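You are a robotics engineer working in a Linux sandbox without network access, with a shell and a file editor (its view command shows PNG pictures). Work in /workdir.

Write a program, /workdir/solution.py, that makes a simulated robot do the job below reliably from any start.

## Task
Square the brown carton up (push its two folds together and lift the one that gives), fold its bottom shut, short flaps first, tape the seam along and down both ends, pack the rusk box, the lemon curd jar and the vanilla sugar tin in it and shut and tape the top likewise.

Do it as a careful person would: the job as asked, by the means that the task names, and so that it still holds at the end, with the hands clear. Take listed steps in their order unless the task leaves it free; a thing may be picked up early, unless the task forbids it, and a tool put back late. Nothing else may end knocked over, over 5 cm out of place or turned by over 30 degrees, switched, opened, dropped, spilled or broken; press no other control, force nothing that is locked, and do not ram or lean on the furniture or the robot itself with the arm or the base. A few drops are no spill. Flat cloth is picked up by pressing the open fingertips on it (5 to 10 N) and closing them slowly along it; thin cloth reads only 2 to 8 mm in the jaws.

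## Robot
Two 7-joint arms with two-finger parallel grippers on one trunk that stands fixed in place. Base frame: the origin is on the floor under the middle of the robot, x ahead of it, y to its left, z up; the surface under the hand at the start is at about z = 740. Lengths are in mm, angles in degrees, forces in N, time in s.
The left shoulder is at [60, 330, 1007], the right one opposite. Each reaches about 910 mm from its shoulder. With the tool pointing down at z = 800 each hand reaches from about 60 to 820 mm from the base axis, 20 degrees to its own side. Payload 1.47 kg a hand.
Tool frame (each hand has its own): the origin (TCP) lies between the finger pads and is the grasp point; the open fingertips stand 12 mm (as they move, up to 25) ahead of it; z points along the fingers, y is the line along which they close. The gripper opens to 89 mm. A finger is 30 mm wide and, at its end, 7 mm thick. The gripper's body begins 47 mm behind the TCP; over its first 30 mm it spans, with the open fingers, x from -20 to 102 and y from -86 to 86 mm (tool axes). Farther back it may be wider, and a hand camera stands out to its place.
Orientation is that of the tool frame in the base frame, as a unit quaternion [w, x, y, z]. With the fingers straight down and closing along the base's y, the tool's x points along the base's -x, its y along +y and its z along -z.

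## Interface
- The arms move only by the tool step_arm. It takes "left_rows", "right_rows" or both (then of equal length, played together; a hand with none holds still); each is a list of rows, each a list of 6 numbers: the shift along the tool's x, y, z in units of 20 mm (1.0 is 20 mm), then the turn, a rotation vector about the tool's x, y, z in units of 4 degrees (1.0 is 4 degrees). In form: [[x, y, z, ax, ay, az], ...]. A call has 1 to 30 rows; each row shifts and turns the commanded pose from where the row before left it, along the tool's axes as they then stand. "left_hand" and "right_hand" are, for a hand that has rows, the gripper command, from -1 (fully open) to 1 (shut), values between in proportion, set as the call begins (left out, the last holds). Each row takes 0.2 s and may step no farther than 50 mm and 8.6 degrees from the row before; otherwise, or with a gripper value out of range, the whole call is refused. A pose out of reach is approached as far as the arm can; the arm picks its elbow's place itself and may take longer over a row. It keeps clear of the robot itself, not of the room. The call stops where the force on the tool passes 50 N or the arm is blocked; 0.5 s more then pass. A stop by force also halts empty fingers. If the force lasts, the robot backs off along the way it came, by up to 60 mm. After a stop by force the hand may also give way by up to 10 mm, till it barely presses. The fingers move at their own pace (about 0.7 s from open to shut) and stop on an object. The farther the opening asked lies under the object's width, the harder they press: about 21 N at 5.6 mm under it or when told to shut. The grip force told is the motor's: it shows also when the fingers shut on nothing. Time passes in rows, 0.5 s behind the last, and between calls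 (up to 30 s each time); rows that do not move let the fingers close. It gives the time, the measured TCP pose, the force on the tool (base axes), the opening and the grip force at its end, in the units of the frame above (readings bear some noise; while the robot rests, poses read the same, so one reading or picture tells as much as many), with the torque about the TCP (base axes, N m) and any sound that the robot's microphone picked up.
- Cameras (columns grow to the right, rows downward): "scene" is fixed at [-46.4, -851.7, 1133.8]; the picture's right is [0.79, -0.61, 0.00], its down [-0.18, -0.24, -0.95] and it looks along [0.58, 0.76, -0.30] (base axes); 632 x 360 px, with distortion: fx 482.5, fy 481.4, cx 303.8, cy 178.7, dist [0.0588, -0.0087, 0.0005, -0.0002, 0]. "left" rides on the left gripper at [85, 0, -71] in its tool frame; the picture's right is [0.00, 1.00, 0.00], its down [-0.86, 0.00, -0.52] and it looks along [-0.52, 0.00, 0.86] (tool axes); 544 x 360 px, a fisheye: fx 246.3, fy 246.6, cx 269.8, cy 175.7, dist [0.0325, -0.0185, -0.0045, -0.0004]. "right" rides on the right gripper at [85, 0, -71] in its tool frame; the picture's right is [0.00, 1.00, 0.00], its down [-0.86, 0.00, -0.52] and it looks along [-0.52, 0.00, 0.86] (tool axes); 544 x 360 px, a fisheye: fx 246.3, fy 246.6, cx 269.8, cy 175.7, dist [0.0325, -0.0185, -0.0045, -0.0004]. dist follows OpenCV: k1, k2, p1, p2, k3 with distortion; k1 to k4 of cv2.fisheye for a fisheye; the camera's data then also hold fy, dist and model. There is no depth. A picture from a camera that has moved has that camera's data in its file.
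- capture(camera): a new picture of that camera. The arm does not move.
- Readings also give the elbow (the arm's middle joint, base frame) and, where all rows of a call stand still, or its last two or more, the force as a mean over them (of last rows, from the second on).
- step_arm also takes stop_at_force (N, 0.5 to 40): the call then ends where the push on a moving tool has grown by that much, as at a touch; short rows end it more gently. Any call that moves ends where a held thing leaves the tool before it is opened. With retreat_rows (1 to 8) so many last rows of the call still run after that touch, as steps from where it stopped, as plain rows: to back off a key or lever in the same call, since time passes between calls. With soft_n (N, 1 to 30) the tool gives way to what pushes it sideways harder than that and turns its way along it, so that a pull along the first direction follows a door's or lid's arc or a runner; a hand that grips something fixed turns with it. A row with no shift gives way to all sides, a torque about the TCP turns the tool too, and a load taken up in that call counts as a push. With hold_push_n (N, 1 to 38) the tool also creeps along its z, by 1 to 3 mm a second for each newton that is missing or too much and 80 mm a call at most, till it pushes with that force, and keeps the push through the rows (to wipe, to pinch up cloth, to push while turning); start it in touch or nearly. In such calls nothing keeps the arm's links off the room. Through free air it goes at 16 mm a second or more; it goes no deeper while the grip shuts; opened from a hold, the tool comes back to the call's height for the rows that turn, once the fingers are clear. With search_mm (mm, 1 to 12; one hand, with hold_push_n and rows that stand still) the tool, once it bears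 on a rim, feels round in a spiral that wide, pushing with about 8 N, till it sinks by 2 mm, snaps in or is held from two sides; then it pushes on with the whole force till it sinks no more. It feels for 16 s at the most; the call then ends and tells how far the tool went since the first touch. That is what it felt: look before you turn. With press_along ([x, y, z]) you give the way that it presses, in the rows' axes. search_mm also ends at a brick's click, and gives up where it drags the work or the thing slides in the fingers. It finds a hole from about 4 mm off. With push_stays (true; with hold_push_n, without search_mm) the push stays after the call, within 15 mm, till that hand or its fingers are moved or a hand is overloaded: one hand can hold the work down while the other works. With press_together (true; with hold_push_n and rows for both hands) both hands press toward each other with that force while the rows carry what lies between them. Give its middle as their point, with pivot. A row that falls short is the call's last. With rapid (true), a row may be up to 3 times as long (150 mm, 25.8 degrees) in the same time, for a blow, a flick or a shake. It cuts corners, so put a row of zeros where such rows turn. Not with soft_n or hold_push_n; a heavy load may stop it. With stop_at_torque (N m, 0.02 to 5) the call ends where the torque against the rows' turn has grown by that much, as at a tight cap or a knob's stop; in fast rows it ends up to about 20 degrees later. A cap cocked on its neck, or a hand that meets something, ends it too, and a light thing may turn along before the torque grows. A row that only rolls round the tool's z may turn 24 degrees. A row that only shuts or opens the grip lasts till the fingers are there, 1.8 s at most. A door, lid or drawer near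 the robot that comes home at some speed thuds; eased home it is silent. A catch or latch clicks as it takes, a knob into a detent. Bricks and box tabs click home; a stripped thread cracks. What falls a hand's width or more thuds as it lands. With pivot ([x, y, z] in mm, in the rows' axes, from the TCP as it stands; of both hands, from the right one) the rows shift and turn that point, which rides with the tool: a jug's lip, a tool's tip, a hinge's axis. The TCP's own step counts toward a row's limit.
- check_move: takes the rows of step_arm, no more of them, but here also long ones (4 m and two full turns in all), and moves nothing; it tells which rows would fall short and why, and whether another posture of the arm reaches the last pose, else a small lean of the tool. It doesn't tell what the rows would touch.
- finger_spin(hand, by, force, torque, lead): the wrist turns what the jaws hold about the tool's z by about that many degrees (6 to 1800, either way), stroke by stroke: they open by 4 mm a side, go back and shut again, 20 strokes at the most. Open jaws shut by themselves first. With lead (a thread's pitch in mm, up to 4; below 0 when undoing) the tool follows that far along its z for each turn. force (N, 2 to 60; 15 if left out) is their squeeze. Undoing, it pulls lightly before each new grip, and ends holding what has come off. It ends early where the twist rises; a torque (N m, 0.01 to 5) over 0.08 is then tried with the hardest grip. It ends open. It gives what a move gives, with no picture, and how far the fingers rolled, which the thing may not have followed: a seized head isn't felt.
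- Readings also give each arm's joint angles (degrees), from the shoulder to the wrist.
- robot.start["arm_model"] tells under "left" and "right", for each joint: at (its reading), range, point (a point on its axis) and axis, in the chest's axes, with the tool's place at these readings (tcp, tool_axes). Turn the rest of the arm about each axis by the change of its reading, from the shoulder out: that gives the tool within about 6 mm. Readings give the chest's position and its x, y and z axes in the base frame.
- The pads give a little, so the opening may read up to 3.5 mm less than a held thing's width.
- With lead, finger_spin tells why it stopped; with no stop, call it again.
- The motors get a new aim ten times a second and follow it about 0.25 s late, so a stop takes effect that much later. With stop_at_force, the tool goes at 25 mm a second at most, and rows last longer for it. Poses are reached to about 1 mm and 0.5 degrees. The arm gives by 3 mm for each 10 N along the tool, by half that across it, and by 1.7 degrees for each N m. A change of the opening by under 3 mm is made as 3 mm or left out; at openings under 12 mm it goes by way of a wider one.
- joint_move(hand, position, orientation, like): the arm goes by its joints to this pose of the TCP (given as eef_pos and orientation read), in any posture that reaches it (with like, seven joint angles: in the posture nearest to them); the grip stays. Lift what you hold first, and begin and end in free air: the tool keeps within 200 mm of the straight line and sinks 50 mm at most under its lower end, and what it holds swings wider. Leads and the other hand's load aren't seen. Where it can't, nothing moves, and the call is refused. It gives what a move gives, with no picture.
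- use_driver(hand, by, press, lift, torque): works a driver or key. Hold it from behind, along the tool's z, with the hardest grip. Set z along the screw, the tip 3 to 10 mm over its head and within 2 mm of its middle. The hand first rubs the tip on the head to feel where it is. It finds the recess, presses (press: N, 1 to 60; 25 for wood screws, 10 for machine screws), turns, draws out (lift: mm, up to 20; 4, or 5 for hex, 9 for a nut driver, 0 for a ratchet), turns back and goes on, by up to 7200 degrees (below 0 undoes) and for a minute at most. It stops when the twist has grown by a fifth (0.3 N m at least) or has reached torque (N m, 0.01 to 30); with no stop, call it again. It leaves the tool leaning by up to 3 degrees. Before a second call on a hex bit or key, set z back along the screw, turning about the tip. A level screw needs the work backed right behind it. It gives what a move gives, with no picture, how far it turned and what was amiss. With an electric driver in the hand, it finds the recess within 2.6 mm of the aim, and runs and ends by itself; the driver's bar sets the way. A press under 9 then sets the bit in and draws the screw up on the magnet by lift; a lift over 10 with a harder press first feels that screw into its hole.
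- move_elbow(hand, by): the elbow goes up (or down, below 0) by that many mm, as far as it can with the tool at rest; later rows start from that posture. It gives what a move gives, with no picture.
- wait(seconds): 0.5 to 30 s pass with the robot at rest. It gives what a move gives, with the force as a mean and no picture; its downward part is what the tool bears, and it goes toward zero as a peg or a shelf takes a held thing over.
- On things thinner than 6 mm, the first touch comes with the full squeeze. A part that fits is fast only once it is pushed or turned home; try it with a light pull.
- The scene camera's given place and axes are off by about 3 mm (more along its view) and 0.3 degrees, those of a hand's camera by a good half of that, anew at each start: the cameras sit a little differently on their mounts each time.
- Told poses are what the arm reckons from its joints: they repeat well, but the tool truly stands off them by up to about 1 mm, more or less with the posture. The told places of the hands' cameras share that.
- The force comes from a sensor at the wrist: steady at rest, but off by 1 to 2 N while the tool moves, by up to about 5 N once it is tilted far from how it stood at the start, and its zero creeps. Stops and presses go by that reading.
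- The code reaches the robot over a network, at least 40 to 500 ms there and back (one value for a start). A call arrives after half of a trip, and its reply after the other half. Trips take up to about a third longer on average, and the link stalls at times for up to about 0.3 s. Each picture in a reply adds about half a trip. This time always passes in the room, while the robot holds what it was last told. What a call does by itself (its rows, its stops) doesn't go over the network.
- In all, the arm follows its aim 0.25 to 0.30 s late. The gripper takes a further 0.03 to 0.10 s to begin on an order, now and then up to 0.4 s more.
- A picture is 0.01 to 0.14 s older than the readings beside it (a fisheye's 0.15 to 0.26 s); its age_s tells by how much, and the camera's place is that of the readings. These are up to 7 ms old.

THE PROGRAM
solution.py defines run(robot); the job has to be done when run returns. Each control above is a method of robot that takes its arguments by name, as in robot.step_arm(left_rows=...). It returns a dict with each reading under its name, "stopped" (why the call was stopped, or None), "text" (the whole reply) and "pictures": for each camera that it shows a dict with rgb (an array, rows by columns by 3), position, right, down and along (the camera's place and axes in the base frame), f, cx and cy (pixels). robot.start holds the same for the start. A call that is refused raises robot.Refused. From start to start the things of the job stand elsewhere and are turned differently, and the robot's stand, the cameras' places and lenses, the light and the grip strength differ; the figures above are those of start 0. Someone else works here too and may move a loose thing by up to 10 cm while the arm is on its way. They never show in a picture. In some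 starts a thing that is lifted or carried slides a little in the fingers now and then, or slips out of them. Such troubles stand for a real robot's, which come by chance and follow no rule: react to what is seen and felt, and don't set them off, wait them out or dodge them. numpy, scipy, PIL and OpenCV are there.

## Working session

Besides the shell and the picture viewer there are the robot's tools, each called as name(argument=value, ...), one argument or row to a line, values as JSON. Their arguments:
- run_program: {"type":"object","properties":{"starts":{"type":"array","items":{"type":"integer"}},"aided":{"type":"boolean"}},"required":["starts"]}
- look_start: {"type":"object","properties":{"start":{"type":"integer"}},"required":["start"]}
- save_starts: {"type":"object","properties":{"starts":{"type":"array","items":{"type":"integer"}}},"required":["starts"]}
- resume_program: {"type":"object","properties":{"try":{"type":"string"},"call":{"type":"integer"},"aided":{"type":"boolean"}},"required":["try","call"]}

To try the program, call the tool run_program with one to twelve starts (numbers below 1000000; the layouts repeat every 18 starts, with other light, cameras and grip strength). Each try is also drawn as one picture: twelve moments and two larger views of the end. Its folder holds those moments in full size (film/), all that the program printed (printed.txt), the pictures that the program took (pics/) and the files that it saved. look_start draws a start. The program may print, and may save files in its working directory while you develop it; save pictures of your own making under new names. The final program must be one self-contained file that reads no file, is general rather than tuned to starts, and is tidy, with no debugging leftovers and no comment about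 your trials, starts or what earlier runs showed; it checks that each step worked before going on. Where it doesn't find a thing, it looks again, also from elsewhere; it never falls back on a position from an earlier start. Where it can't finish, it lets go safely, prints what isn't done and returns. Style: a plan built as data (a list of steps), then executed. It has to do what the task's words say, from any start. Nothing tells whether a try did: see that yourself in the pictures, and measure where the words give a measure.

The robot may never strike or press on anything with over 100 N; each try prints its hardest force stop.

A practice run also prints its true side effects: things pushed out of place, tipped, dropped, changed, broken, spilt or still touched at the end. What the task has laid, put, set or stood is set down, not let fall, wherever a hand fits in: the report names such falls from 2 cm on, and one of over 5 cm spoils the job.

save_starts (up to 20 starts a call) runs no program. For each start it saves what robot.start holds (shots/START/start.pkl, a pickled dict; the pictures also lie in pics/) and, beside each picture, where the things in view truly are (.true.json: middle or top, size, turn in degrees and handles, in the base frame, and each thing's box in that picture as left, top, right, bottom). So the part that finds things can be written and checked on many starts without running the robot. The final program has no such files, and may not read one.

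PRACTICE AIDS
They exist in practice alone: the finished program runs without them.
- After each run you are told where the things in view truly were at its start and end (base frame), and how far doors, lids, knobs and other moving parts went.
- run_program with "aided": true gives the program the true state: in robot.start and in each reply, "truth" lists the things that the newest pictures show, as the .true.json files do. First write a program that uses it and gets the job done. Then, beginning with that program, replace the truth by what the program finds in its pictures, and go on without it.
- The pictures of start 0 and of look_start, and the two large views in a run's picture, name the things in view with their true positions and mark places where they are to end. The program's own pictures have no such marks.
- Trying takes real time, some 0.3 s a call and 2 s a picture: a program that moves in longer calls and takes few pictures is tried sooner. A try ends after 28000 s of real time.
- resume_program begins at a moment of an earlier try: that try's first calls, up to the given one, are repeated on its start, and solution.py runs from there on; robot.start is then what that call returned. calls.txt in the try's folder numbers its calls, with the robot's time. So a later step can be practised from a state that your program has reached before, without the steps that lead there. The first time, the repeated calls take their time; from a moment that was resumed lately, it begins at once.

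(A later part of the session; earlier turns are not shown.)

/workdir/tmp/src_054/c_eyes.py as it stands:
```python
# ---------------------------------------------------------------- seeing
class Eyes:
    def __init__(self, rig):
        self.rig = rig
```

```bash
cd /workdir && cat src/a_base.py src/b_rig.py
```

```text
"""Squares up a flat carton, shuts and tapes its bottom, packs it, shuts and tapes its top.

Lengths are in mm, angles in degrees, poses are 4 x 4 matrices in the base frame.
A carton frame has x (called u) along the seam to the robot's right, y (v) away from the robot, z up.
The gun frame lies in the roller's middle, x out of the nose, y to the tape roll, z out of the open side.
"""
import collections
import functools
import itertools
import re

import cv2
import numpy as np
from scipy import ndimage, optimize
from scipy.spatial.transform import Rotation

X, Y, Z = np.eye(3)
HANDS = ('left', 'right')
SIDE = {'left': -1, 'right': 1}
SHOULDER = {'left': np.array([60., 330., 1007.]), 'right': np.array([60., -330., 1007.])}
WRIST, CAMERA = np.array([0., 0., -270.]), np.array([85., 0., -71.])
TABLE = 740.

HALF_U, HALF_V, CARD = 110., 75., 3.3
END, FACE = HALF_U + CARD, HALF_V + CARD
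SHORT_HINGE, LONG_HINGE, FLAP = 45., 50., 76.
ON_FLAPS, ON_BOTTOM = LONG_HINGE + FLAP, LONG_HINGE + CARD

ROLLER, GUN_LEVEL, HANDLE_WIDTH = 12., TABLE + 29.5, {1: 22., -1: 22., 0: 28.}
HANDLE = np.array([-196., 33., 0.])
HUB, NOSE, HANDLE_END = np.array([-106., 58.5, 0.]), np.array([12., 0., -29.5]), -256.
FIRST_LEG, LAST_LEG, TAPE_WIDTH = 60., 70., 48.

BOARD = TABLE + 10
GOODS = {'rusk box': (115., 52., 40.), 'lemon curd jar': (52., 52., 45.), 'vanilla sugar tin': (56., 56., 40.)}


class Trouble(Exception):
    """A step did not come out as it should."""


class Dropped(Trouble):
    """What a hand held has left its fingers."""


def require(condition, complaint):
    if not condition:
        raise Trouble(complaint)


# ---------------------------------------------------------------- poses

inv = np.linalg.inv


def sin(degrees):
    return np.sin(np.radians(degrees))


def cos(degrees):
    return np.cos(np.radians(degrees))


def unit(v):
    return np.asarray(v, float) / np.linalg.norm(v)


def wrap(degrees, period=360.):
    return (degrees + period / 2) % period - period / 2


def bearing(v):
    return float(np.degrees(np.arctan2(v[1], v[0])))


def toward(degrees):
    return np.array([cos(degrees), sin(degrees), 0.])


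def shift(*d):
    T = np.eye(4)
    T[:3, 3] = d if len(d) == 3 else d[0]
    return T


def turn(axis, degrees):
    T = np.eye(4)
    T[:3, :3] = Rotation.from_rotvec(unit(axis) * np.radians(degrees)).as_matrix()
    return T


def frame(x, y, z, yaw):
    return shift(x, y, z) @ turn(Z, yaw)


def yaw_of(T):
    return bearing(T[:3, 0])


def at(T, *p):
    return np.asarray(p if len(p) == 3 else p[0], float) @ T[:3, :3].T + T[:3, 3]


def pose(p, z, x):
    z = unit(z)
    x = unit(x - z * (x @ z))
    T = shift(p)
    T[:3, :3] = np.column_stack([x, np.cross(z, x), z])
    return T


def downward(p, heading, lean=0., lean_to=0.):
    """A tool that points down, its x at the given heading, its body leaning to the bearing lean_to."""
    return shift(p) @ turn(toward(lean_to + 90), lean) @ pose(np.zeros(3), -Z, toward(heading))


def gap(A, B):
    angle = np.degrees(Rotation.from_matrix(A[:3, :3].T @ B[:3, :3]).magnitude())
    return np.linalg.norm(B[:3, 3] - A[:3, 3]), angle


def between(A, B, s):
    T = shift(A[:3, 3] + s * (B[:3, 3] - A[:3, 3]))
    step = Rotation.from_matrix(A[:3, :3].T @ B[:3, :3]).as_rotvec()
    T[:3, :3] = A[:3, :3] @ Rotation.from_rotvec(s * step).as_matrix()
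    return T


def raised(T, by):
    return shift(0, 0, by) @ T


def steps(a, b, size):
    """Values from just after a to b, no farther apart than size."""
    return np.linspace(a, b, int(np.ceil(abs(b - a) / size)) + 1)[1:]


def tip_length(width):
    return float(np.interp(width, [0, 20, 45, 67, 80, 89], [24.6, 25, 23.7, 20, 16, 12.4]))


def touching(T, point, where):
    """T moved so that the given point of the tool lies at where."""
    return shift(np.asarray(where, float) - at(T, point)) @ T


# ---------------------------------------------------------------- the robot

HAND_BALLS = np.array([[0, 0, 0, 30], [0, 45, -45, 40], [0, -45, -45, 40], [5, 0, -90, 55], [-45, 0, -100, 28],
                       [90, 0, -82, 28], [0, 0, -150, 52], [0, 0, -210, 52], [0, 0, -275, 70]], float)


REST_JOINTS = np.array([22., -20., 4., 127., 2., 73., 25.])


def resting(hand, height=1030.):
    return downward([400, -500 * SIDE[hand], height], 0)


def strain(hand, T):
    """How far a pose lies beyond what the arm reaches with ease; below zero within that."""
    reach = at(T, WRIST) - SHOULDER[hand]
    twist = abs(wrap(yaw_of(T) - bearing(reach)))
    return max(np.linalg.norm(reach) - 690, 270 - np.linalg.norm(reach), 3 * (twist - 148))


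def in_reach(hand, T, most=700.):
    """T, drawn in towards the shoulder at its height if the arm would have to stretch for it."""
    reach = at(T, WRIST) - SHOULDER[hand]
    spare = np.sqrt(max(most ** 2 - reach[2] ** 2, 0)) - np.linalg.norm(reach[:2])
    return shift(unit(reach * [1, 1, 0]) * min(spare, 0)) @ T


class Rig:
    """Moves the hands along poses and keeps track of what they were last told."""

    def __init__(self, robot):
        self.robot = robot
        self.reading = robot.start
        self.aim = {hand: self.tool(hand) for hand in HANDS}
        self.holds = {}

    def tool(self, hand):
        w, x, y, z = self.reading[hand + '_orientation']
        T = shift(self.reading[hand + '_eef_pos'])
        T[:3, :3] = Rotation.from_quat([x, y, z, w]).as_matrix()
        return T

    def force(self, hand):
        return np.array(self.reading[hand + '_force'])

    def torque(self, hand):
        return np.array(self.reading[hand + '_ft_torque'])

    def width(self, hand):
        return self.reading[hand + '_width']

    def joints(self, hand):
        return np.array(self.reading[hand + '_joint angles'])

    def picture(self, camera):
        self.reading = self.robot.wait(seconds=0.5)
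        return self.robot.capture(camera=camera)['pictures'][camera]

    def call(self, **arguments):
        self.reading = self.robot.step_arm(**arguments)

    @staticmethod
    def rows(start, path):
        rows = []
        for T in path:
            step, start = inv(start) @ T, T
            spin = Rotation.from_matrix(step[:3, :3]).as_rotvec(degrees=True)
            rows.append([float(n) for n in (*(step[:3, 3] / 20), *(spin / 4))])
        return rows

    def play(self, paths, grips, **options):
        """Runs the paths, a pose a row. Tells whether they ended early at a touch."""
        count, done, restarts = len(next(iter(paths.values()))), 0, 0
        while done < count:
            arguments = dict(options)
            for hand, path in paths.items():
                arguments[hand + '_rows'] = self.rows(self.aim[hand], path[done:done + 30])
                if hand in grips:
                    arguments[hand + '_hand'] = float(np.clip(1 - grips[hand] / 44.4, -1, 1))
            self.call(**arguments)
            before = dict(self.aim)
            self.aim.update({hand: path[done:done + 30][-1] for hand, path in paths.items()})
            why = self.reading['stopped']
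            for hand, width in list(self.holds.items()):
                if self.width(hand) < width - 3.5:
                    del self.holds[hand]
                    self.settle(*HANDS)
                    raise Dropped(f'the {hand} hand lost what it held')
            if why:
                self.aim = {hand: self.tool(hand) for hand in HANDS}
                if 'left the tool' in why and restarts < 8:
                    restarts += 1
                    done = self.rejoin(paths, done, why)
                    continue
                if 'stop_at_force' in options and 'left the tool' not in why:
                    return True
                raise Trouble(why)
            for hand in paths:
                way, angle = gap(self.aim[hand], self.tool(hand))
                if (way > 6 + 0.015 * gap(before[hand], self.aim[hand])[0] + 0.8 * np.linalg.norm(self.force(hand))
                        or angle > 3 + 3 * np.linalg.norm(self.torque(hand))):
                    self.aim[hand] = self.tool(hand)
                    raise Trouble(f'the {hand} hand fell short by {way:.0f} mm and {angle:.0f} degrees')
            done += 30
        return False

    def rejoin(self, paths, done, why):
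        """The row to go on from after a call ended because the fingers came free of something."""
        count = len(next(iter(paths.values())))
        told = re.search(r'row (\d+)', why)
        row = min(done + (int(told.group(1)) if told else 30), count - 1)

        def distance(k):
            return sum(way + 3 * angle for way, angle in (gap(self.aim[h], paths[h][k]) for h in paths))
        return min(range(max(done, row - 4), row + 1), key=distance)

    def paths(self, goals, speed, swing):
        """Rows that take the hands through their poses in step, by at most speed mm and swing degrees each."""
        ways = {hand: [self.aim[hand]] + (goal if isinstance(goal, list) else [goal]) for hand, goal in goals.items()}
        longest = max(len(way) for way in ways.values())
        paths = {hand: [] for hand in ways}
        for way in ways.values():
            way += [way[-1]] * (longest - len(way))
        for k in range(longest - 1):
            gaps = [gap(way[k], way[k + 1]) for way in ways.values()]
            count = max(1, int(np.ceil(max(max(d / speed, a / swing) for d, a in gaps) - 1e-6)))
            for hand, way in ways.items():
                paths[hand] += [between(way[k], way[k + 1], (i + 1) / count) for i in range(count)]
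        return paths

    def move(self, left=None, right=None, speed=35., swing=7., rest=0, grips=None, **options):
        """Moves each hand to a pose or through a list of poses, and lets it stand for rest rows."""
        paths = self.paths({hand: goal for hand, goal in zip(HANDS, (left, right)) if goal is not None}, speed, swing)
        return self.play({hand: path + path[-1:] * rest for hand, path in paths.items()}, grips or {}, **options)

    def grip(self, **widths):
        self.move(**{hand: self.aim[hand] for hand in widths}, grips=widths)

    def take(self, hand, width, opening, name):
        self.grip(**{hand: opening})
        if abs(self.width(hand) - width) > 4:
            self.release(hand, min(88, max(width, self.width(hand)) + 15))
            raise Trouble(f'the fingers missed the {name}')
        self.holds[hand] = self.width(hand)

    def release(self, hand, width):
        self.holds.pop(hand, None)
        self.call(**{hand + '_rows': [[0.] * 6], hand + '_hand': 1 - width / 44.4})
        self.settle(hand)

    def settle(self, *hands):
        """Takes hands that touch nothing as being where they were told to be."""
        for hand in hands:
            self.aim[hand] = self.tool(hand)

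    def route(self, hand, goal, height, detour):
        """Poses that lead up and, at the given height, across to above the goal, sparing the wrist's last joint.

        The hand does its turning that far out to its own side."""
        def split(T):
            axis = np.cross(-Z, T[:3, 2])
            tilt = axis / (np.linalg.norm(axis) + 1e-9) * np.arccos(np.clip(-T[2, 2], -1, 1))
            heading = bearing(Rotation.from_rotvec(-tilt).apply(T[:3, 0]))
            outward = bearing(at(T, 0, 0, -200) - SHOULDER[hand])
            return tilt, outward, wrap(heading - outward)

        start = self.aim[hand]
        (tilt0, out0, twist0), (tilt1, out1, twist1) = split(start), split(goal)
        read = -SIDE[hand] * self.joints(hand)[6]
        twist0 = read + wrap(twist0 - read)
        p0, p1 = (np.array([*T[:2, 3], max(T[2, 3], height)]) for T in (start, goal))
        poses = [shift(p0 - start[:3, 3]) @ start]
        for s in np.linspace(0, 1, 7)[0 if detour else 1:]:
            heading = out0 + twist0 + s * (wrap(out1 - out0) + twist1 - twist0)
            T = downward(p0 + s * (p1 - p0) - SIDE[hand] * detour * Y, heading)
            T[:3, :3] = Rotation.from_rotvec(tilt0 + s * (tilt1 - tilt0)).as_matrix() @ T[:3, :3]
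            poses.append(T)
        poses += [shift(p1 - goal[:3, 3]) @ goal] * bool(detour)
        return [in_reach(hand, T) for T in poses]

    def room(self, paths):
        """The distance between the two hands at each row of the paths."""
        count = len(next(iter(paths.values())))
        left, right = (np.array([at(T, HAND_BALLS[:, :3]) for T in paths.get(hand, [self.aim[hand]] * count)])
                       for hand in HANDS)
        apart = np.linalg.norm(left[:, :, None] - right[:, None], axis=-1)
        return (apart - HAND_BALLS[:, 3] - HAND_BALLS[:, 3:]).min((1, 2))

    def tuck_elbow(self, hand):
        """Lifts an elbow that has drifted to one side."""
        along = unit(at(self.tool(hand), WRIST) - SHOULDER[hand])
        up = unit(Z - along * along[2])
        elbow = np.array(self.reading[hand + '_elbow']) - SHOULDER[hand]
        if hand not in self.holds and along[2] < 0.9 and abs(bearing([elbow @ up, elbow @ np.cross(up, along)])) > 18:
            self.reading = self.robot.move_elbow(hand=hand, by=250)

    def untangle(self, hand):
        """Gives an arm its usual posture back once its shoulder or wrist has wound round."""
        joints, goal = abs(self.joints(hand)), resting(hand, 1120)
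        if hand not in self.holds and max(joints[0], joints[2]) > 115:
            self.cross({hand: goal}, 1030, {}, 45)
            x, y, z, w = Rotation.from_matrix(goal[:3, :3]).as_quat().tolist()
            like = REST_JOINTS * (-SIDE[hand]) ** np.arange(1, 8)
            self.reading = self.robot.joint_move(hand=hand, position=goal[:3, 3].tolist(), orientation=[w, x, y, z], like=like.tolist())
            self.settle(hand)

    def cross(self, goals, height, grips, speed):
        """Takes the hands to above their goals, each round the other."""
        options = [self.paths({hand: self.route(hand, goal, height, detour) for hand, goal in goals.items()}, speed, 8.4)
                   for detour in (0, 60, 120, 180)]
        paths = min(options, key=lambda option: (np.maximum(15 - self.room(option), 0) ** 2).sum() // 100)
        at_ends = self.room({hand: [self.aim[hand], goal] for hand, goal in goals.items()}).min()
        require(self.room(paths).min() > min(5, at_ends - 8), "the hands are in each other's way")
        self.play(paths, grips)

    def travel(self, height, left=None, right=None, grips=None, speed=45.):
        """Takes the hands through free air at that height, and gently down from there."""
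        goals = {hand: goal for hand, goal in zip(HANDS, (left, right)) if goal is not None}
        for hand in goals:
            self.untangle(hand)
        self.cross(goals, height, grips or {}, speed)
        for hand in goals:
            self.tuck_elbow(hand)
        if any(gap(self.aim[hand], goal)[0] > 0.5 for hand, goal in goals.items()):
            self.approach(**goals)
        self.settle(*goals)

    def approach(self, **goals):
        """Moves to where nothing should be met, slowly enough to stop if something is."""
        require(not self.move(**goals, speed=10, stop_at_force=9), 'a hand met something on its way')
```

```bash
cd /workdir && cat src/c_eyes.py
```

```text
# ---------------------------------------------------------------- outlines

# colours as log(red / green) and log(green / blue) against white, how far they may stray, and how much glare pales them
BROWN, RED, GOLD = (0.25, 0.40, 0.36, 0), (0.78, 0.12, 0.32, 0), (0.17, 0.72, 0.30, 0.75)
BLUE, WHITE, ORANGE = (-0.45, -0.32, 0.36, 0.5), (0.05, 0.10, 0.20, 0), (0.52, 0.45, 0.24, 0)
AMBER = (0.34, 0.58, 0.5, 0)
HUE, WOOD_HUE = np.float32([1, -0.6]), 0.06
LIDS = {'lemon curd jar': (25., GOLD), 'vanilla sugar tin': (28., BLUE)}
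SAMPLES = (np.arange(3) + 0.5) / 3


def line(a, b, outward, colour, piece=36.):
    """An edge in short pieces of three points, each with the way out of the thing and the colour within."""
    count = max(1, round(np.linalg.norm(np.subtract(b, a)) / piece))
    share = (np.arange(count)[:, None] + SAMPLES)[..., None] / count
    points = a + share * np.subtract(b, a)
    return np.concatenate([points, np.broadcast_to([*outward, *colour], (count, 3, 7))], axis=-1)


def arc(middle, radius, colour, first=0., last=360., count=12):
    angles = first + (last - first) * (np.arange(count)[:, None] + SAMPLES) / count
    outward = np.stack([cos(angles), sin(angles), 0 * angles], axis=-1)
    return np.concatenate([middle + radius * outward, outward, np.broadcast_to(colour, (count, 3, 4))], axis=-1)


def rectangle(left, right, near, far, z, colour, piece=36., skew=0.):
    def corner(u, v):
        return u + v * sin(skew), v, z
    return [line(corner(left, v), corner(right, v), side * Y, colour, piece) for v, side in ((near, -1), (far, 1))] + [
        line(corner(u, near), corner(u, far), side * X, colour, piece) for u, side in ((left, -1), (right, 1))]


def flat_outline(angle=2.):
    """The carton lying on its front wall, its side walls raised by the angle."""
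    left, z = -HALF_U + 2 * HALF_V * cos(angle), 3 + 2 * HALF_V * sin(angle)
    right = left + 2 * HALF_U
    edges = [line((u, -ON_FLAPS, h), (u, ON_FLAPS, h), side * X, BROWN, 42) for u, h, side in ((-HALF_U, 5, -1), (right + 2, z - 2, 1))]
    for side in (-1, 1):
        v = side * ON_FLAPS
        edges += [line((-HALF_U, v, 5), (left, v, z), side * Y, BROWN, 48), line((left, v, z), (right, v, z), side * Y, BROWN, 44)]
        edges += [line((left - 3 * way, side * 55, z), (left - 3 * way, v, z), way * X, BROWN, 24) for way in (-1, 1)]
    return edges


def lying_outline(far):
    return rectangle(-HALF_U - 1, HALF_U + 1, -ON_FLAPS, far - 1, FACE, BROWN)


def shut_outline(skew=0.):
    return rectangle(-HALF_U, HALF_U, -FACE + 1.5, FACE - 1.5, ON_BOTTOM, BROWN, 26, skew)


def on_long_flap(side, angle, radius, u, skew):
    return (u + side * HALF_V * sin(skew), side * (HALF_V - radius * sin(angle) + CARD * max(0, cos(2 * angle))),
            LONG_HINGE + radius * cos(angle))


def long_flap_outline(side, angle, skew=0.):
    """The tip and the two ends of an upper long flap."""
    def edge(first, last, outward):
        return line(on_long_flap(side, angle, *first, skew), on_long_flap(side, angle, *last, skew), outward, BROWN)
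    return [edge((FLAP, -HALF_U), (FLAP, HALF_U), (-side if angle > 25 else side) * Y)] + [
        edge((0, end * HALF_U), (FLAP, end * HALF_U), end * X) for end in (-1, 1)]


def open_outline(skew=0., left=0., right=0., long=0., uneven=0.):
    """The upper flaps of an upright carton, folded in by the given angles."""
    def on_short(side, radius, v):
        angle = left if side < 0 else right
        return (side * (HALF_U - radius * sin(angle) + CARD * cos(angle)) + v * sin(skew), v,
                SHORT_HINGE + radius * cos(angle) + CARD * sin(angle))
    shorts_in, edges = max(left, right) > 30, []
    for side in (-1, 1):
        angle = long + side * uneven
        edges += long_flap_outline(side, angle, skew)[:3 if abs(long) > 25 or shorts_in else 1]
        if abs(long) > 25:
            hinge = [on_long_flap(side, angle, 0, u, skew) for u in (-HALF_U, HALF_U)]
            edges.append(line(*hinge, np.sign(long) * side * Y, BROWN))
        if long > 25:
            continue
        edges.append(line(on_short(side, FLAP, -HALF_V), on_short(side, FLAP, HALF_V), (-side if shorts_in else side) * X, BROWN, 30))
        if shorts_in:
            edges.append(line(*[(side * END + v * sin(skew), v, SHORT_HINGE) for v in (-HALF_V, HALF_V)], side * X, BROWN))
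            edges += [line(on_short(side, 0, v * 74), on_short(side, FLAP, v * 74), v * Y, BROWN) for v in (-1, 1)]
    return edges


def tape_outline(end, aside=0.):
    """The edges of the tape down one end wall (end is -1 or 1) or along the seam (0)."""
    ends = ((end * END, ON_BOTTOM - 12), (end * END, ON_BOTTOM - 48)) if end else ((-HALF_U, ON_BOTTOM), (HALF_U, ON_BOTTOM))
    return [line(*[(u, aside + side * TAPE_WIDTH / 2, z) for u, z in ends], side * Y, AMBER, 18) for side in (-1, 1)]


def placed(T, edges):
    return [np.concatenate([at(T, edge[..., :3]), edge[..., 3:]], axis=-1) for edge in edges]


def gun_outline(side):
    """The tape gun with its open side up (1), its plate up (-1), or on edge, resting on its roll and handle (0)."""
    near, far = (side * HANDLE[1] + way * HANDLE_WIDTH[side] / 2 for way in (-1, 1))
    if side > 0:
        return [arc(HUB + 26 * Z, 37, RED)] + rectangle(-295, -165, near, far, 14, RED, 22)
    if side < 0:
        plate = [line((-183, -18, 26), (-183, -75, 26), -X, WHITE, 14), line((-183, -75, 26), (-80, -75, 26), -Y, WHITE),
                 line((-183, -18, 26), (-80, -9, 26), Y, WHITE), arc(HUB * [1, -1, 1] + 22 * Z, 37, RED, -145, -35, 4)]
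        return placed(shift(0, 0, 8) @ turn(Y, -4), plate + rectangle(-295, -186, near, far, 14, RED, 22)[:3])
    roll = [line((-140, y, 62), (-72, y, 62), np.sign(y) * Y, AMBER, 18) for y in (-24, 24)]
    roll.append(line((-160, -24, 25), (-160, 24, 25), -X, AMBER, 16))
    return roll + placed(shift(HUB[0], 0, 24.5) @ turn(Y, -21), rectangle(-189, -59, near, far, 36, RED, 22)[:3])


def good_outline(name):
    length, width, height = GOODS[name]
    if name in LIDS:
        return [arc(height * Z, *LIDS[name])]
    return (rectangle(-length / 2, length / 2, -width / 2, width / 2, height, ORANGE, 26)
            + rectangle(-46, 46, -18.5, 18.5, height, WHITE, 20))


# A thing to look for: its outline, the outline's own figures (first value and range), the point to look at,
# how far it may be turned from where it is expected, and the share of the outline that has to show.
Sought = collections.namedtuple('Sought', 'name outline figures middle swing least')
Fit = collections.namedtuple('Fit', 'name pose figures score')

SKEW, UNEVEN, RIM = {'skew': (0, 5)}, {'uneven': (0, 5)}, (0, 0, ON_FLAPS - 10)
CARTON = {sought.name: sought for sought in (
    Sought('flat', flat_outline, {}, (75, 0, 90), 40, 0.36),
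    Sought('half open', flat_outline, {'angle': (38, 32)}, (75, 0, 110), 24, 0.42),
    Sought('squared', functools.partial(lying_outline, ON_FLAPS), {}, (0, 0, FACE + 40), 24, 0.42),
    Sought('on its side', functools.partial(lying_outline, ON_BOTTOM), {}, (0, -35, FACE), 24, 0.42),
    Sought('open', open_outline, {'skew': (0, 10), 'long': (-4, 14)}, RIM, 24, 0.42),
    Sought('spread', open_outline, {**SKEW, 'long': (-52, 14), **UNEVEN}, (0, 0, ON_FLAPS), 24, 0.37),
    Sought('shorts in', open_outline, {'left': (72, 24), 'right': (72, 24), **SKEW, 'long': (0, 10), **UNEVEN}, RIM, 24, 0.45),
    Sought('ajar', open_outline, {'long': (54, 16), **UNEVEN, **SKEW}, RIM, 24, 0.42),
    Sought('held shut', shut_outline, SKEW, (70, 10, ON_BOTTOM), 8, 0.33),
    Sought('shut', shut_outline, SKEW, (0, 0, ON_BOTTOM), 24, 0.42))}
GUN = {side: Sought(name, functools.partial(gun_outline, side), {}, (x, side * HANDLE[1], 14), 180, 0.6)
       for side, x, name in ((1, -190, 'tape gun'), (-1, -200, 'upturned tape gun'), (0, -222, 'tape gun on edge'))}
WARES = {name: Sought(name, functools.partial(good_outline, name), {}, (0, 0, size[2]),
                      0 if name in LIDS else 90, 0.55) for name, size in GOODS.items()}
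TAPE = {end: Sought('tape', functools.partial(tape_outline, end), {'aside': (0, 18)}, (0, 0, 0), 0, 0.35) for end in (-1, 0, 1)}


# ---------------------------------------------------------------- seeing

class View:
    """A picture of a hand's camera, in which outlines are sought."""

    def __init__(self, picture, opening):
        self.picture = picture
        self.axes = np.column_stack([picture[axis] for axis in ('right', 'down', 'along')]).astype(np.float32)
        rgb = picture['rgb'].astype(np.float32)
        white = np.log(np.median(rgb[-22:-4, 170:-170], axis=(0, 1)) + 2)
        rows, columns = np.indices(rgb.shape[:2]) - np.array([picture['cy'], picture['cx']])[:, None, None]
        beside = np.clip(1.2 * (abs(columns) - opening - 26), 0, 90)
        free = (rows < np.where(abs(columns) < opening - 10, 135, 20 + beside)) & (np.hypot(rows, columns) < 262)
        self.layers = {}
        for blur in (1, 1.5, 2.5):
            r, g, b = np.moveaxis(np.log(cv2.GaussianBlur(rgb, (0, 0), blur) + 2) - white, -1, 0)
            self.layers[blur] = np.dstack([(r + g + b) / 3, r - g, g - b, free]).astype(np.float32)

    def sample(self, points, blur):
        """Brightness, two colour ratios and a share of being in view, at each of the points."""
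        x, y, z = np.moveaxis((points - self.picture['position']).astype(np.float32) @ self.axes, -1, 0)
        aside = np.hypot(x, y) + 1e-6
        angle = np.minimum(np.arctan2(aside, z), 1.4)
        scale = angle * np.polyval(np.float32([*self.picture['dist'][3::-1], 1]), angle * angle) / aside
        columns = np.float32(self.picture['cx'] + self.picture['f'] * x * scale).reshape(len(points), -1)
        rows = np.float32(self.picture['cy'] + self.picture['fy'] * y * scale).reshape(len(points), -1)
        return cv2.remap(self.layers[blur], columns, rows, cv2.INTER_LINEAR).reshape(*x.shape, 4)

    @staticmethod
    def stray(seen, colour):
        """How far the sampled colours lie from the expected ones, in units of what is allowed."""
        glare = colour[..., 3:] * np.clip((seen[..., :1] + 0.3) / 1.1, 0, 1)
        return np.linalg.norm(seen[..., 1:3] - colour[..., :2] * (1 - glare), axis=-1) / colour[..., 2]

    def support(self, pieces, base, places, span, blur):
        """For each place (x, y, yaw in the frame base) and each piece, how well the picture shows that edge."""
        c, s = cos(places[:, 2]), sin(places[:, 2])
        turns = base[:3, :3] @ np.moveaxis([[c, -s, 0 * c], [s, c, 0 * c], [0 * c, 0 * c, 1 + 0 * c]], -1, 0)
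        origins = at(base, places * [1, 1, 0])
        sides = np.stack([pieces[..., :3] + way * span * pieces[..., 3:6] for way in (-1, 1)])
        points = sides.reshape(-1, 3) @ np.swapaxes(turns, 1, 2) + origins[:, None]
        seen = self.sample(points, blur).reshape(len(places), 2, -1, 3, 4).mean(3)
        inside, outside, colour = seen[:, 0], seen[:, 1], pieces[:, 0, 6:]
        step = outside - inside
        hue = (step[..., 1:3] @ HUE) * np.sign(WOOD_HUE - colour[:, :2] @ HUE)
        contrast = (step[..., 0] / 0.35) ** 2 + (step[..., 2] / 0.15) ** 2 + (np.maximum(hue, 0) / 0.03) ** 2
        doubt = self.stray(inside, colour) ** 4 + (np.minimum(hue, 0) / 0.035) ** 2
        return contrast / (contrast + 1) / (1 + doubt) * (np.minimum(inside[..., 3], outside[..., 3]) > 0.99)

    def find(self, sought, guess, reach, swing):
        """The best fit of the thing within reach mm and swing degrees of the guess, which has the benefit of the doubt."""
        middle = np.array([*sought.middle[:2], 0])
        base = guess @ shift(middle)

        def outline(figures):
            return np.concatenate(sought.outline(**figures)) - np.pad(middle, (0, 7))

        figures = {name: first for name, (first, _) in sought.figures.items()}
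        pieces = outline(figures)
        notch = 450 / np.linalg.norm(pieces[..., :2], axis=-1).max()
        shifts, turns = (step * np.arange(-int(far / step), int(far / step) + 1) for far, step in ((reach, 6.), (swing, notch)))
        places = np.stack(np.meshgrid(shifts, shifts, turns, indexing='ij'), axis=-1)
        scores, likely, colour = np.zeros(places.shape[:3]), np.ones(places.shape[:2], bool), pieces[-1, 0, 6:]
        if reach and tuple(colour) != BROWN:
            seen = self.sample(at(base, places[:, :, 0] * [1, 1, 0] + sought.middle[2] * Z), 2.5)
            likely = self.stray(seen, colour) < 1.3
        for row in np.flatnonzero(likely.any(1)):
            tried = places[row, likely[row]].reshape(-1, 3)
            scores[row, likely[row]] = self.support(pieces, base, tried, 5, 2.5).mean(1).reshape(-1, len(turns))
        peaks = (scores == ndimage.maximum_filter(scores, 3)) & (scores > 0)
        seeds = [np.zeros(3), *places[peaks][np.argsort(-scores[peaks])[:5]]]
        moves = np.array(list(itertools.product((0, -1, 1), repeat=3))) * [2.5, 2.5, notch / 3 * (swing > 0)] * (reach > 0)
        fits = [self.refine(outline, sought.figures, base, seed, moves) for seed in seeds]
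        place, figures, score = max(fits, key=lambda fit: fit[2] + 0.04 * (np.hypot(*fit[0][:2]) < 25))
        return Fit(sought.name, base @ frame(*place[:2], 0, place[2]) @ shift(-middle), figures, score)

    def red_patch(self):
        """The middle and the size, in pixels, of the largest red patch ahead of the fingers."""
        patches = ndimage.label(self.layers[1.5][:150, :, 1:3] @ HUE > 0.35)[0]
        patch = patches == 1 + np.bincount(patches.ravel(), minlength=2)[1:].argmax()
        return np.array([*np.argwhere(patch).sum(0) / max(patch.sum(), 1), np.sqrt(patch.sum())])

    def refine(self, outline, ranges, base, place, moves):
        figures = {name: first for name, (first, _) in ranges.items()}
        for share, span, blur in ((1, 4, 2.5), (0.5, 3, 1.5), (0.25, 2, 1), (0.1, 2, 1)):
            for name, (_, spread) in ranges.items():
                options = [{**figures, name: figures[name] + share ** 1.5 * spread * step} for step in np.linspace(-1, 1, 11)]
                figures = max(options, key=lambda option: self.support(outline(option), base, place[None], span, blur).mean())
            pieces = outline(figures)
            for _ in range(4):
                place = place + share * moves[self.support(pieces, base, place + share * moves, span, blur).mean(1).argmax()]
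        return place, figures, float(self.support(pieces, base, place[None], 3, 1.5).mean())


class Eyes:
    """Takes the hands' cameras to where things can be seen from above."""

    STATIONS = {'left': [(440, 130), (430, 380), (600, 100)], 'right': [(450, -330), (450, -600), (680, -420)]}

    def __init__(self, rig):
        self.rig = rig
        self.last = None

    @staticmethod
    def above(point, heading=0., height=300.):
        return touching(downward(np.zeros(3), heading, 14, heading + 180), CAMERA, point + height * Z)

    def over(self, station):
        return self.above(np.array([*station, TABLE]), 0, 430)

    def look(self, hand, tool=None):
        if tool is not None:
            tool = in_reach(hand, tool, 690)
            if max(gap(tool, self.rig.aim[hand])) > 6:
                self.rig.travel(max(tool[2, 3], 1030), **{hand: tool})
        self.last = View(self.rig.picture(hand), self.rig.width(hand))
        return self.last

    @staticmethod
    def best(view, options, guess, reach):
        """The option that shows best, and by how much it does what it has to."""
        for most in (24, 180):
            fits = [(view.find(sought, guess, reach, min(most, sought.swing)), sought) for sought in options]
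            fit, sought = max(fits, key=lambda pair: pair[0].score / pair[1].least)
            if fit.score >= sought.least or sought.swing <= most:
                break
        return fit, sought, fit.score / sought.least

    def follow(self, hand, options, guess, heading=0., height=300.):
        """Looks down on where a thing is expected, goes after it if it lies elsewhere, and looks again if in doubt."""
        sought, offsets = options[0], [(0, 0, 0), (25, 40, 40), (-25, -40, 80)]
        for _ in range(5):
            x, y, z = offsets[0]
            point = at(guess, sought.middle) + [x, y, 0]
            fit, found, sureness = self.best(self.look(hand, self.above(point, heading, height + z)), options, guess, 130)
            near = np.linalg.norm((at(fit.pose, found.middle) - point)[:2]) < 40 + np.hypot(x, y)
            if near and sureness >= 1:
                return fit
            if sureness >= 0.7 and not near:
                guess, sought = fit.pose, found
            elif not (offsets := offsets[1:]):
                break
        return None

    def search(self, hands, options, level, yaw):
        """Looks over the table for a thing that lies at that level."""
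        for hand in hands:
            for station in self.STATIONS[hand]:
                guess = frame(*station, level, yaw) @ shift(*-np.array(options[0].middle[:2]), 0)
                fit, _, sureness = self.best(self.look(hand, self.over(station)), options, guess, 290)
                if 0.6 <= sureness < 1:
                    fit = self.follow(hand, options, fit.pose)
                if sureness >= 0.6 and fit:
                    return fit
        return None
```

```bash
cd /workdir && sed -n 1,340p src/d_job.py
```

```text
# ---------------------------------------------------------------- the job

WORK_YAW = -97.
SHUT_TIP = np.array([[a * x, b * y, z] for x, y, z in ((15, 6, 24.6), (8, 12.5, 17))
                     for a in (1, -1) for b in (1, -1)])
CARRY_GRIP = pose(HANDLE, [sin(47), 0, -cos(47)], X)
SET_ROWS = 10
WALL_PUSH, SEAM_PUSH = 7., 10.
ASIDE = turn(Y, -28)

# how far the carton reaches from its frame: near, far, low and high
EXTENT = {'squared': (-ON_FLAPS, ON_FLAPS, -FACE, FACE), 'on its side': (-ON_FLAPS, ON_BOTTOM, -FACE, FACE),
          'shut': (-FACE, FACE, -ON_FLAPS, ON_BOTTOM)}

# where each good stands in the carton: u, v, the height of the floor, the tool's heading and its lean to that side
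PLACES = {'rusk box': (0, 4, -LONG_HINGE, 90, -13), 'lemon curd jar': (71, -11, -SHORT_HINGE, 147, 17),
          'vanilla sugar tin': (-71, -11, -SHORT_HINGE, 33, 17)}


def on_flap(tool, hinge, outward, angle, radius, off=0., inside=False):
    """The shut fingertips, turned like tool, on a flap that is folded in by angle; in the carton's frame."""
    along = Z * cos(angle) - outward * sin(angle)
    normal = (outward * cos(angle) + Z * sin(angle)) * (-1 if inside else 1)
    tip = np.array([0, 0, tip_length(0)])
    depth = -(((SHUT_TIP - tip) @ tool[:3, :3].T) @ normal).min()
    return touching(tool, tip, hinge + radius * along + normal * (depth + off + (0 if inside else CARD)))


class Job:
    def __init__(self, robot):
        self.rig = Rig(robot)
        self.eyes = Eyes(self.rig)
        self.flat = self.box = self.spot = self.hold = None
        self.gun = self.gun_home = self.in_hand = self.hub_seen = None
        self.opened, self.parked, self.folded, self.spread = 0, False, False, False
        self.goods, self.packed, self.moved = {}, set(), set()

    # ---- looking round

    def survey(self):
        eyes = self.eyes
        self.rig.travel(1030, **{hand: eyes.over(eyes.STATIONS[hand][0]) for hand in HANDS})
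        for name in GOODS:
            self.goods[name] = found(eyes.search(['left'], [WARES[name]], BOARD, 0), name).pose
        self.withdraw('left')
        self.flat = found(eyes.search(['right'], [CARTON['flat']], TABLE, -92), 'flat carton').pose
        self.gun = found(eyes.search(['right'], [GUN[1]], GUN_LEVEL, 0), 'tape gun').pose
        x = float(np.clip(self.flat[0, 3] - 80, 425, 440))
        y = self.clear_of_goods(x, WORK_YAW, END + 125, -170.)
        self.spot = frame(x, y, TABLE, WORK_YAW + np.interp(y, [-300, -230], [-5, 0]))

    def clear_of_goods(self, x, yaw, distance, most):
        """The y, at most the given one, of a carton's middle that has all goods that far off its left."""
        u = toward(yaw)
        return min([most] + [(T[:2, 3] @ u[:2] + distance - x * u[0]) / u[1] for T in self.goods.values()])

    def withdraw(self, *hands):
        goals = {hand: resting(hand) for hand in hands}
        if any(max(gap(goal, self.rig.aim[hand])) > 10 for hand, goal in goals.items()):
            self.rig.travel(1030, **goals)

    def see_carton(self, guess, *states):
        fit = self.eyes.follow('right', [CARTON[state] for state in states], guess, yaw_of(guess) + 90)
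        require(fit, f'the carton is not seen {" or ".join(states)}')
        return fit

    def find_box(self, *states):
        rig = self.rig
        left = rig.aim['left']
        beside = at(inv(self.box), left[:3, 3])[0] + 260
        if beside > 0 and 'held shut' not in states:
            rig.move(left=shift(-beside * self.box[:3, 0] + max(0, 920 - left[2, 3]) * Z) @ left)
        fit = self.see_carton(self.box, *states)
        self.box = fit.pose
        return fit

    def place_box(self, *states):
        """Finds the upright carton, and takes it back to its spot if it has strayed."""
        fit = self.find_box(*states)
        goal = raised(self.spot, self.box[2, 3] - TABLE)
        way, angle = gap(self.box, goal)
        if way > 28 or angle > 6:
            corners = box_corners(-FACE, FACE, TABLE - goal[2, 3], ON_FLAPS)
            self.carry(goal, corners, (0, 29), {'left': (49, -40), 'right': (38, -40)})
            self.box = goal
            fit = self.find_box(*states)
        return fit

    def room_by_box(self, tool):
        """How far a hand at that pose keeps off the upright carton."""
        if self.box is None:
            return np.inf
        balls = at(inv(self.box) @ tool, HAND_BALLS[:, :3])
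        beyond = np.maximum(abs(balls) - [END, FACE + 60 * self.spread, ON_FLAPS], 0)
        return (np.linalg.norm(beyond, axis=1) - HAND_BALLS[:, 3]).min()

    def feel(self, hand, place, direction, offset, wanted, free, give=0.6):
        """The offset along direction, a way in the carton's frame, at which the hand at place bears with that force.

        Hand and carton are expected to yield by give mm for each newton."""
        direction, missing = self.box[:3, :3] @ direction, 0.
        for _ in range(12):
            self.rig.move(**{hand: shift(offset * direction) @ place}, speed=3, rest=2)
            before, missing = missing, wanted + (self.rig.force(hand) - free) @ direction
            if abs(missing) < 0.15 * wanted:
                return offset
            give /= 2 if before * missing < 0 else 1
            offset += float(np.clip(missing, -4, 4)) * give
        raise Trouble(f'the {hand} hand does not find the carton')

    # ---- the tape gun

    def find_gun(self):
        """Tells which side of the gun is up."""
        eyes, options = self.eyes, list(GUN.values())

        def follow(guess):
            height = 300 if self.box is None or self.parked else 360
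            return eyes.follow('right', options, guess, float(np.clip(wrap(yaw_of(guess), 180), -30, 30)), height)
        fit = None if self.gun is None else follow(self.gun)
        if not fit:
            fit = found(eyes.search(['right'], options, GUN_LEVEL, 0), 'tape gun')
            fit = follow(fit.pose) or fit
        self.gun = fit.pose
        return next(side for side in GUN if GUN[side].name == fit.name)

    def take_handle(self, side, spots, goals):
        """Takes the lying gun from above, at the handiest of these spots along its handle.

        Tells the hand's pose in the gun's frame, and which of the goals for that frame suits it best."""
        rig = self.rig

        def cost(option):
            grip, goal = option
            return (max(-10, strain('right', self.gun @ grip), strain('right', goal @ grip))
                    + 2 * max(0, 5 - self.room_by_box(self.gun @ grip)))
        grips = [downward([x, side * HANDLE[1], 0], heading, lean) for lean in (0, 14) for heading in (0, 180) for x in spots
                 if side or heading or not lean]
        grip, goal = min(itertools.product(grips, goals), key=cost)
        rig.travel(900 if self.box is None else 1030, right=raised(self.gun @ grip, 60), grips={'right': 50})
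        seen = self.eyes.look('right').find(GUN[side], self.gun, 12, 5)
        require(seen.score > 0.22, 'the tape gun is no longer where it was')
        rig.approach(right=seen.pose @ grip)
        rig.take('right', HANDLE_WIDTH[side], 0, 'handle of the tape gun')
        return grip, goal

    def leave_handle(self):
        self.rig.release('right', 45)
        self.rig.move(right=raised(self.rig.aim['right'], 70))

    def drag_gun(self, side, by_way_of, goal):
        grip, _ = self.take_handle(side, (-204, -230, -255), [goal])
        self.rig.move(right=[raised(T @ grip, 1) for T in (by_way_of, goal)], speed=15, swing=3)
        self.gun = goal
        self.leave_handle()

    def tip_gun_over(self):
        """Tips a gun that stands on edge on to its plate."""
        rig = self.rig
        self.take_handle(0, [-266], [self.gun])
        rim = self.gun @ shift(0, -26, TABLE - GUN_LEVEL)
        rig.move(right=[rim @ turn(X, angle) @ inv(rim) @ rig.aim['right'] for angle in steps(0, 48, 6)], swing=4)
        rig.release('right', 56)
        rig.move(right=rig.aim['right'] @ shift(0, 0, -90), speed=12)

    def lay_gun_anew(self, side):
        """Lifts the gun by the end of its handle till it hangs, and lays it in its parking place, open side up."""
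        rig = self.rig
        over = np.eye(4) if side > 0 else shift(2 * HANDLE_END, 0, 0) @ turn(Z, 180)
        grip, goal = self.take_handle(side, [HANDLE_END], [self.parking(yaw) @ over for yaw in (5, 15, 25)])
        laid, self.gun = goal @ inv(over), None
        tool = inv(laid) @ goal @ grip

        def rising(angle):
            """The hand while the gun stands on its nose at that angle."""
            end = at(shift(NOSE) @ turn(Y, angle) @ shift(-NOSE), tool[:3, 3]) + np.interp(angle, [45, 84], [0, 10]) * Z
            return laid @ shift(end) @ turn(Y, np.interp(angle, [8, 48], [0, -48])) @ downward(np.zeros(3), yaw_of(tool))
        hanging = TABLE + 330
        rig.move(right=raised(rig.aim['right'], hanging - GUN_LEVEL), speed=10)
        rig.travel(hanging, right=raised(rising(0), hanging - GUN_LEVEL), speed=25)
        rig.move(right=[raised(rising(84), 25), *[rising(angle) for angle in steps(90, 6, 6)]], speed=14, swing=5)
        rig.move(right=rising(0), speed=3, stop_at_force=6)
        self.gun = laid
        self.leave_handle()

    def parking(self, yaw=5.):
        return frame(735, at(self.gun_home, HUB)[1] - 25, GUN_LEVEL, yaw) @ shift(-HUB)

    def park_gun(self):
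        """Brings the gun to its parking place from wherever and however it lies."""
        for _ in range(5):
            if self.parked:
                return
            side = self.find_gun()
            if self.box is None:
                self.gun_home = self.gun
            if side == 0:
                self.tip_gun_over()
            elif abs(yaw_of(self.gun)) > 65 or side < 0 and self.gun[0, 3] > 650:
                self.lay_gun_anew(side)
            else:
                self.drag_gun(side, shift(10, -20, 0) @ self.gun, self.parking() @ shift(0, (1 - side) * HUB[1], 0))
                self.parked = side > 0
        require(self.parked, 'the tape gun does not come to lie right')

    def return_gun(self):
        require(self.find_gun() > 0, 'the tape gun lies upturned')
        room = at(inv(self.box) @ self.gun_home, HUB)[0] - END - 70
        home = shift(0, np.clip(room, -35, 0), 0) @ self.gun_home
        self.drag_gun(1, shift(60, -20, 0) @ home, home)

    def pick_gun(self):
        rig = self.rig
        side, self.parked = self.find_gun(), False
        require(side > 0 and gap(self.gun, self.parking())[0] < 40, 'the tape gun is not at hand')
        grip = self.gun @ CARRY_GRIP
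        rig.travel(880, right=raised(grip, 14), grips={'right': 44})
        require(rig.move(right=raised(grip, -9), speed=2, stop_at_force=4), 'the hand does not meet the tape gun')
        rig.take('right', HANDLE_WIDTH[1], 0, 'handle of the tape gun')
        self.in_hand = inv(self.gun) @ rig.tool('right')
        self.hub_seen = self.eyes.look('right').red_patch()
        rig.move(right=raised(self.gun, 35) @ self.in_hand, speed=8)

    def put_gun_down(self):
        rig = self.rig
        self.gun = self.parking()
        rig.move(right=self.gun_swing()[::-1] + [raised(self.gun, 35) @ self.in_hand], speed=22, swing=5)
        rig.move(right=raised(self.gun, -10) @ self.in_hand, speed=4, stop_at_force=5)
        self.leave_handle()
        self.in_hand, self.parked = None, True

    def gun_swing(self):
        """The way of the hand from above the lying gun to beside the carton, its wrist going straight."""
        first, last = raised(self.gun, 130) @ self.in_hand, self.roller(200, 40, 10, 20)
        return [between(first @ shift(WRIST), last @ shift(WRIST), s) @ shift(-WRIST) for s in np.linspace(0, 1, 7)]

    # ---- squaring up

    def slide_flat(self):
        rig = self.rig
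        goal = frame(450, self.clear_of_goods(450, -90, HALF_U + 150, min(-130., self.flat[1, 3] - 15)), TABLE, -90)

        def hands(carton, height):
            return {hand: carton @ touching(downward(np.zeros(3), 90, lean, 180), [0, 0, tip_length(0)], [u, 0, height])
                    for hand, u, lean in (('left', -60, 20), ('right', 205, 0))}
        for _ in range(3):
            fit = self.see_carton(self.flat, 'flat', *['half open'] * (self.opened > 0))
            self.flat, self.opened = fit.pose, fit.figures.get('angle', 0)
            way, angle = gap(self.flat, goal)
            if self.opened > 10 or way < 18 and angle < 6:
                return
            rig.travel(880, **hands(self.flat, 30), grips={'left': 0, 'right': 0})
            rig.move(**hands(self.flat, 2), speed=6, rest=1)
            aside = shift(0, -25, 0)
            stations = [hands(T, 2) for T in (aside @ self.flat, aside @ goal, goal)]
            rig.move(**{hand: [s[hand] for s in stations] for hand in HANDS}, speed=10, swing=2)
            rig.move(**hands(goal, 60), speed=15)
            rig.move(left=shift(0, 130, 100) @ rig.aim['left'])
            self.flat = goal
        raise Trouble('the flat carton does not slide to where there is room')

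    def square_up(self):
        rig, C = self.rig, self.flat
        tip = tip_length(60)

        def stop(u, lean, z=None):
            z = 30 * sin(lean) - 0.7 + 0.2 * (lean - 4) if z is None else z
            return C @ shift(u, 0, z) @ turn(Y, -lean) @ pose([-15, 0, tip], -Z, -X)

        def prop(angle, push=1.5):
            return stop(-HALF_U + 40 * cos(angle) - CARD * sin(angle) + push, max(10, angle - 63),
                        CARD + 40 * sin(angle) + CARD * cos(angle))

        def lifter(u, z, overhang):
            return C @ shift(u, 0, z) @ turn(Y, -overhang) @ pose([15, 0, tip - 10], -Z, -X)

        def presser(angle, lean, inward=0., down=0.):
            u, z = HALF_U + 1.5 + 2 * HALF_V * cos(angle), CARD + 2.5 + 2 * HALF_V * sin(angle)
            return C @ shift(u - inward, 0, z - down) @ turn(Y, lean) @ pose([0, 0, tip], -Z, -X)

        def fold(angle):
            return HALF_U + 2 * HALF_V * cos(angle) + CARD * sin(angle), CARD + 2 + 2 * HALF_V * sin(angle)

        def backing(angle, push=0.):
            return stop(-HALF_U + push - CARD * sin(angle), np.interp(angle, [55, 76], [4, 14]))

        def opening(angle):
            share = np.interp(angle, [9, 16, 32], [1, 0.55, 0.1])
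            u, z = fold(angle)
            return backing(angle, 25 * share), lifter(u - 16 * share, z, np.interp(angle, [10, 40], [12, 0]))

        def overfolding(angle):
            push = np.interp(angle, [32, 60, 68, 77, 90, 100, 130], [4, 2, 2.5, 6, 8, 7, 3])
            way = np.interp(angle, [60, 77], [angle / 2, 90])
            return presser(angle, np.interp(angle, [30, 62, 82, 100], [60, 50, 15, 0]), push * cos(way), push * sin(way))

        def both(pairs, **how):
            rig.move([pair[0] for pair in pairs], [pair[1] for pair in pairs], **how)

        def push_open():
            rig.travel(860, raised(stop(-118, 4), 3), lifter(268, 11, 12), grips={'left': 60, 'right': 60}, speed=30)
            rig.move(left=stop(-116, 4), speed=2)
            both([opening(2)], speed=2.5, rest=1)
            require(rig.force('right')[1] < -10, 'the folds of the carton are not between the hands')
            both([opening(a) for a in steps(2, 16, 1.8)], speed=2.5)
            both([opening(a) for a in steps(16, 34, 3.6)], speed=10, rest=2)
            if np.linalg.norm(rig.force('right')) > 9:
                both([opening(a) for a in steps(34, 2, 4)] + [(stop(-118, 4), lifter(268, 11, 12))], speed=8)
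                raise Trouble('the carton did not open')
            self.opened = 33
            both([opening(a) for a in steps(34, 76, 6)], speed=10, rest=SET_ROWS)
            both([(backing(a, 1), lifter(*fold(a), 0)) for a in steps(76, 14, 5)], speed=10)
            both([(backing(14, -2), lifter(285, 50, 0)), (backing(14, -2), lifter(280, 130, 0))], speed=20)

        if self.opened > 10:
            rig.travel(950, backing(14, -8), presser(self.opened + 12, 20), grips={'left': 60, 'right': 60}, speed=30)
        else:
            push_open()
        above = self.opened + 12
        both([(backing(14), presser(above, 20))], speed=20)
        rig.move(right=[presser(a, np.interp(a, [14, 45], [35, 20])) for a in steps(above, 14, 5)], speed=12)
        both([(backing(14, 2.5), overfolding(14))], speed=6, swing=5)
        both([(backing(a, 2.5), overfolding(a)) for a in steps(14, 77, 4)]
             + [(prop(a), overfolding(a)) for a in steps(77, 92, 3)], speed=8, rest=2)
        require(rig.force('right')[2] > 5, 'the fingers lost the fold of the carton')
        rig.move(left=[prop(92, -8), raised(prop(92, -25), 50), raised(prop(92, -140), 170)], speed=25)
        rig.move(right=[overfolding(a) for a in steps(92, 132, 4)], speed=9)
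        for peak in range(136, 152, 3):
            rig.move(right=overfolding(peak), speed=4, rest=2)
            if rig.force('right')[2] > 9:
                break
        require(rig.force('right')[2] > 3, 'the fingers lost the fold of the carton')
        rig.move(right=[overfolding(a) for a in (*[peak] * SET_ROWS, *steps(peak, 92, 4))], speed=9)
        rig.move(right=raised(rig.aim['right'], 20), speed=3)
        self.box = C @ shift(-10, 0, FACE)
        self.find_box('squared')

    # ---- turning the carton over

    def carry(self, end, corners, contact, stance):
```

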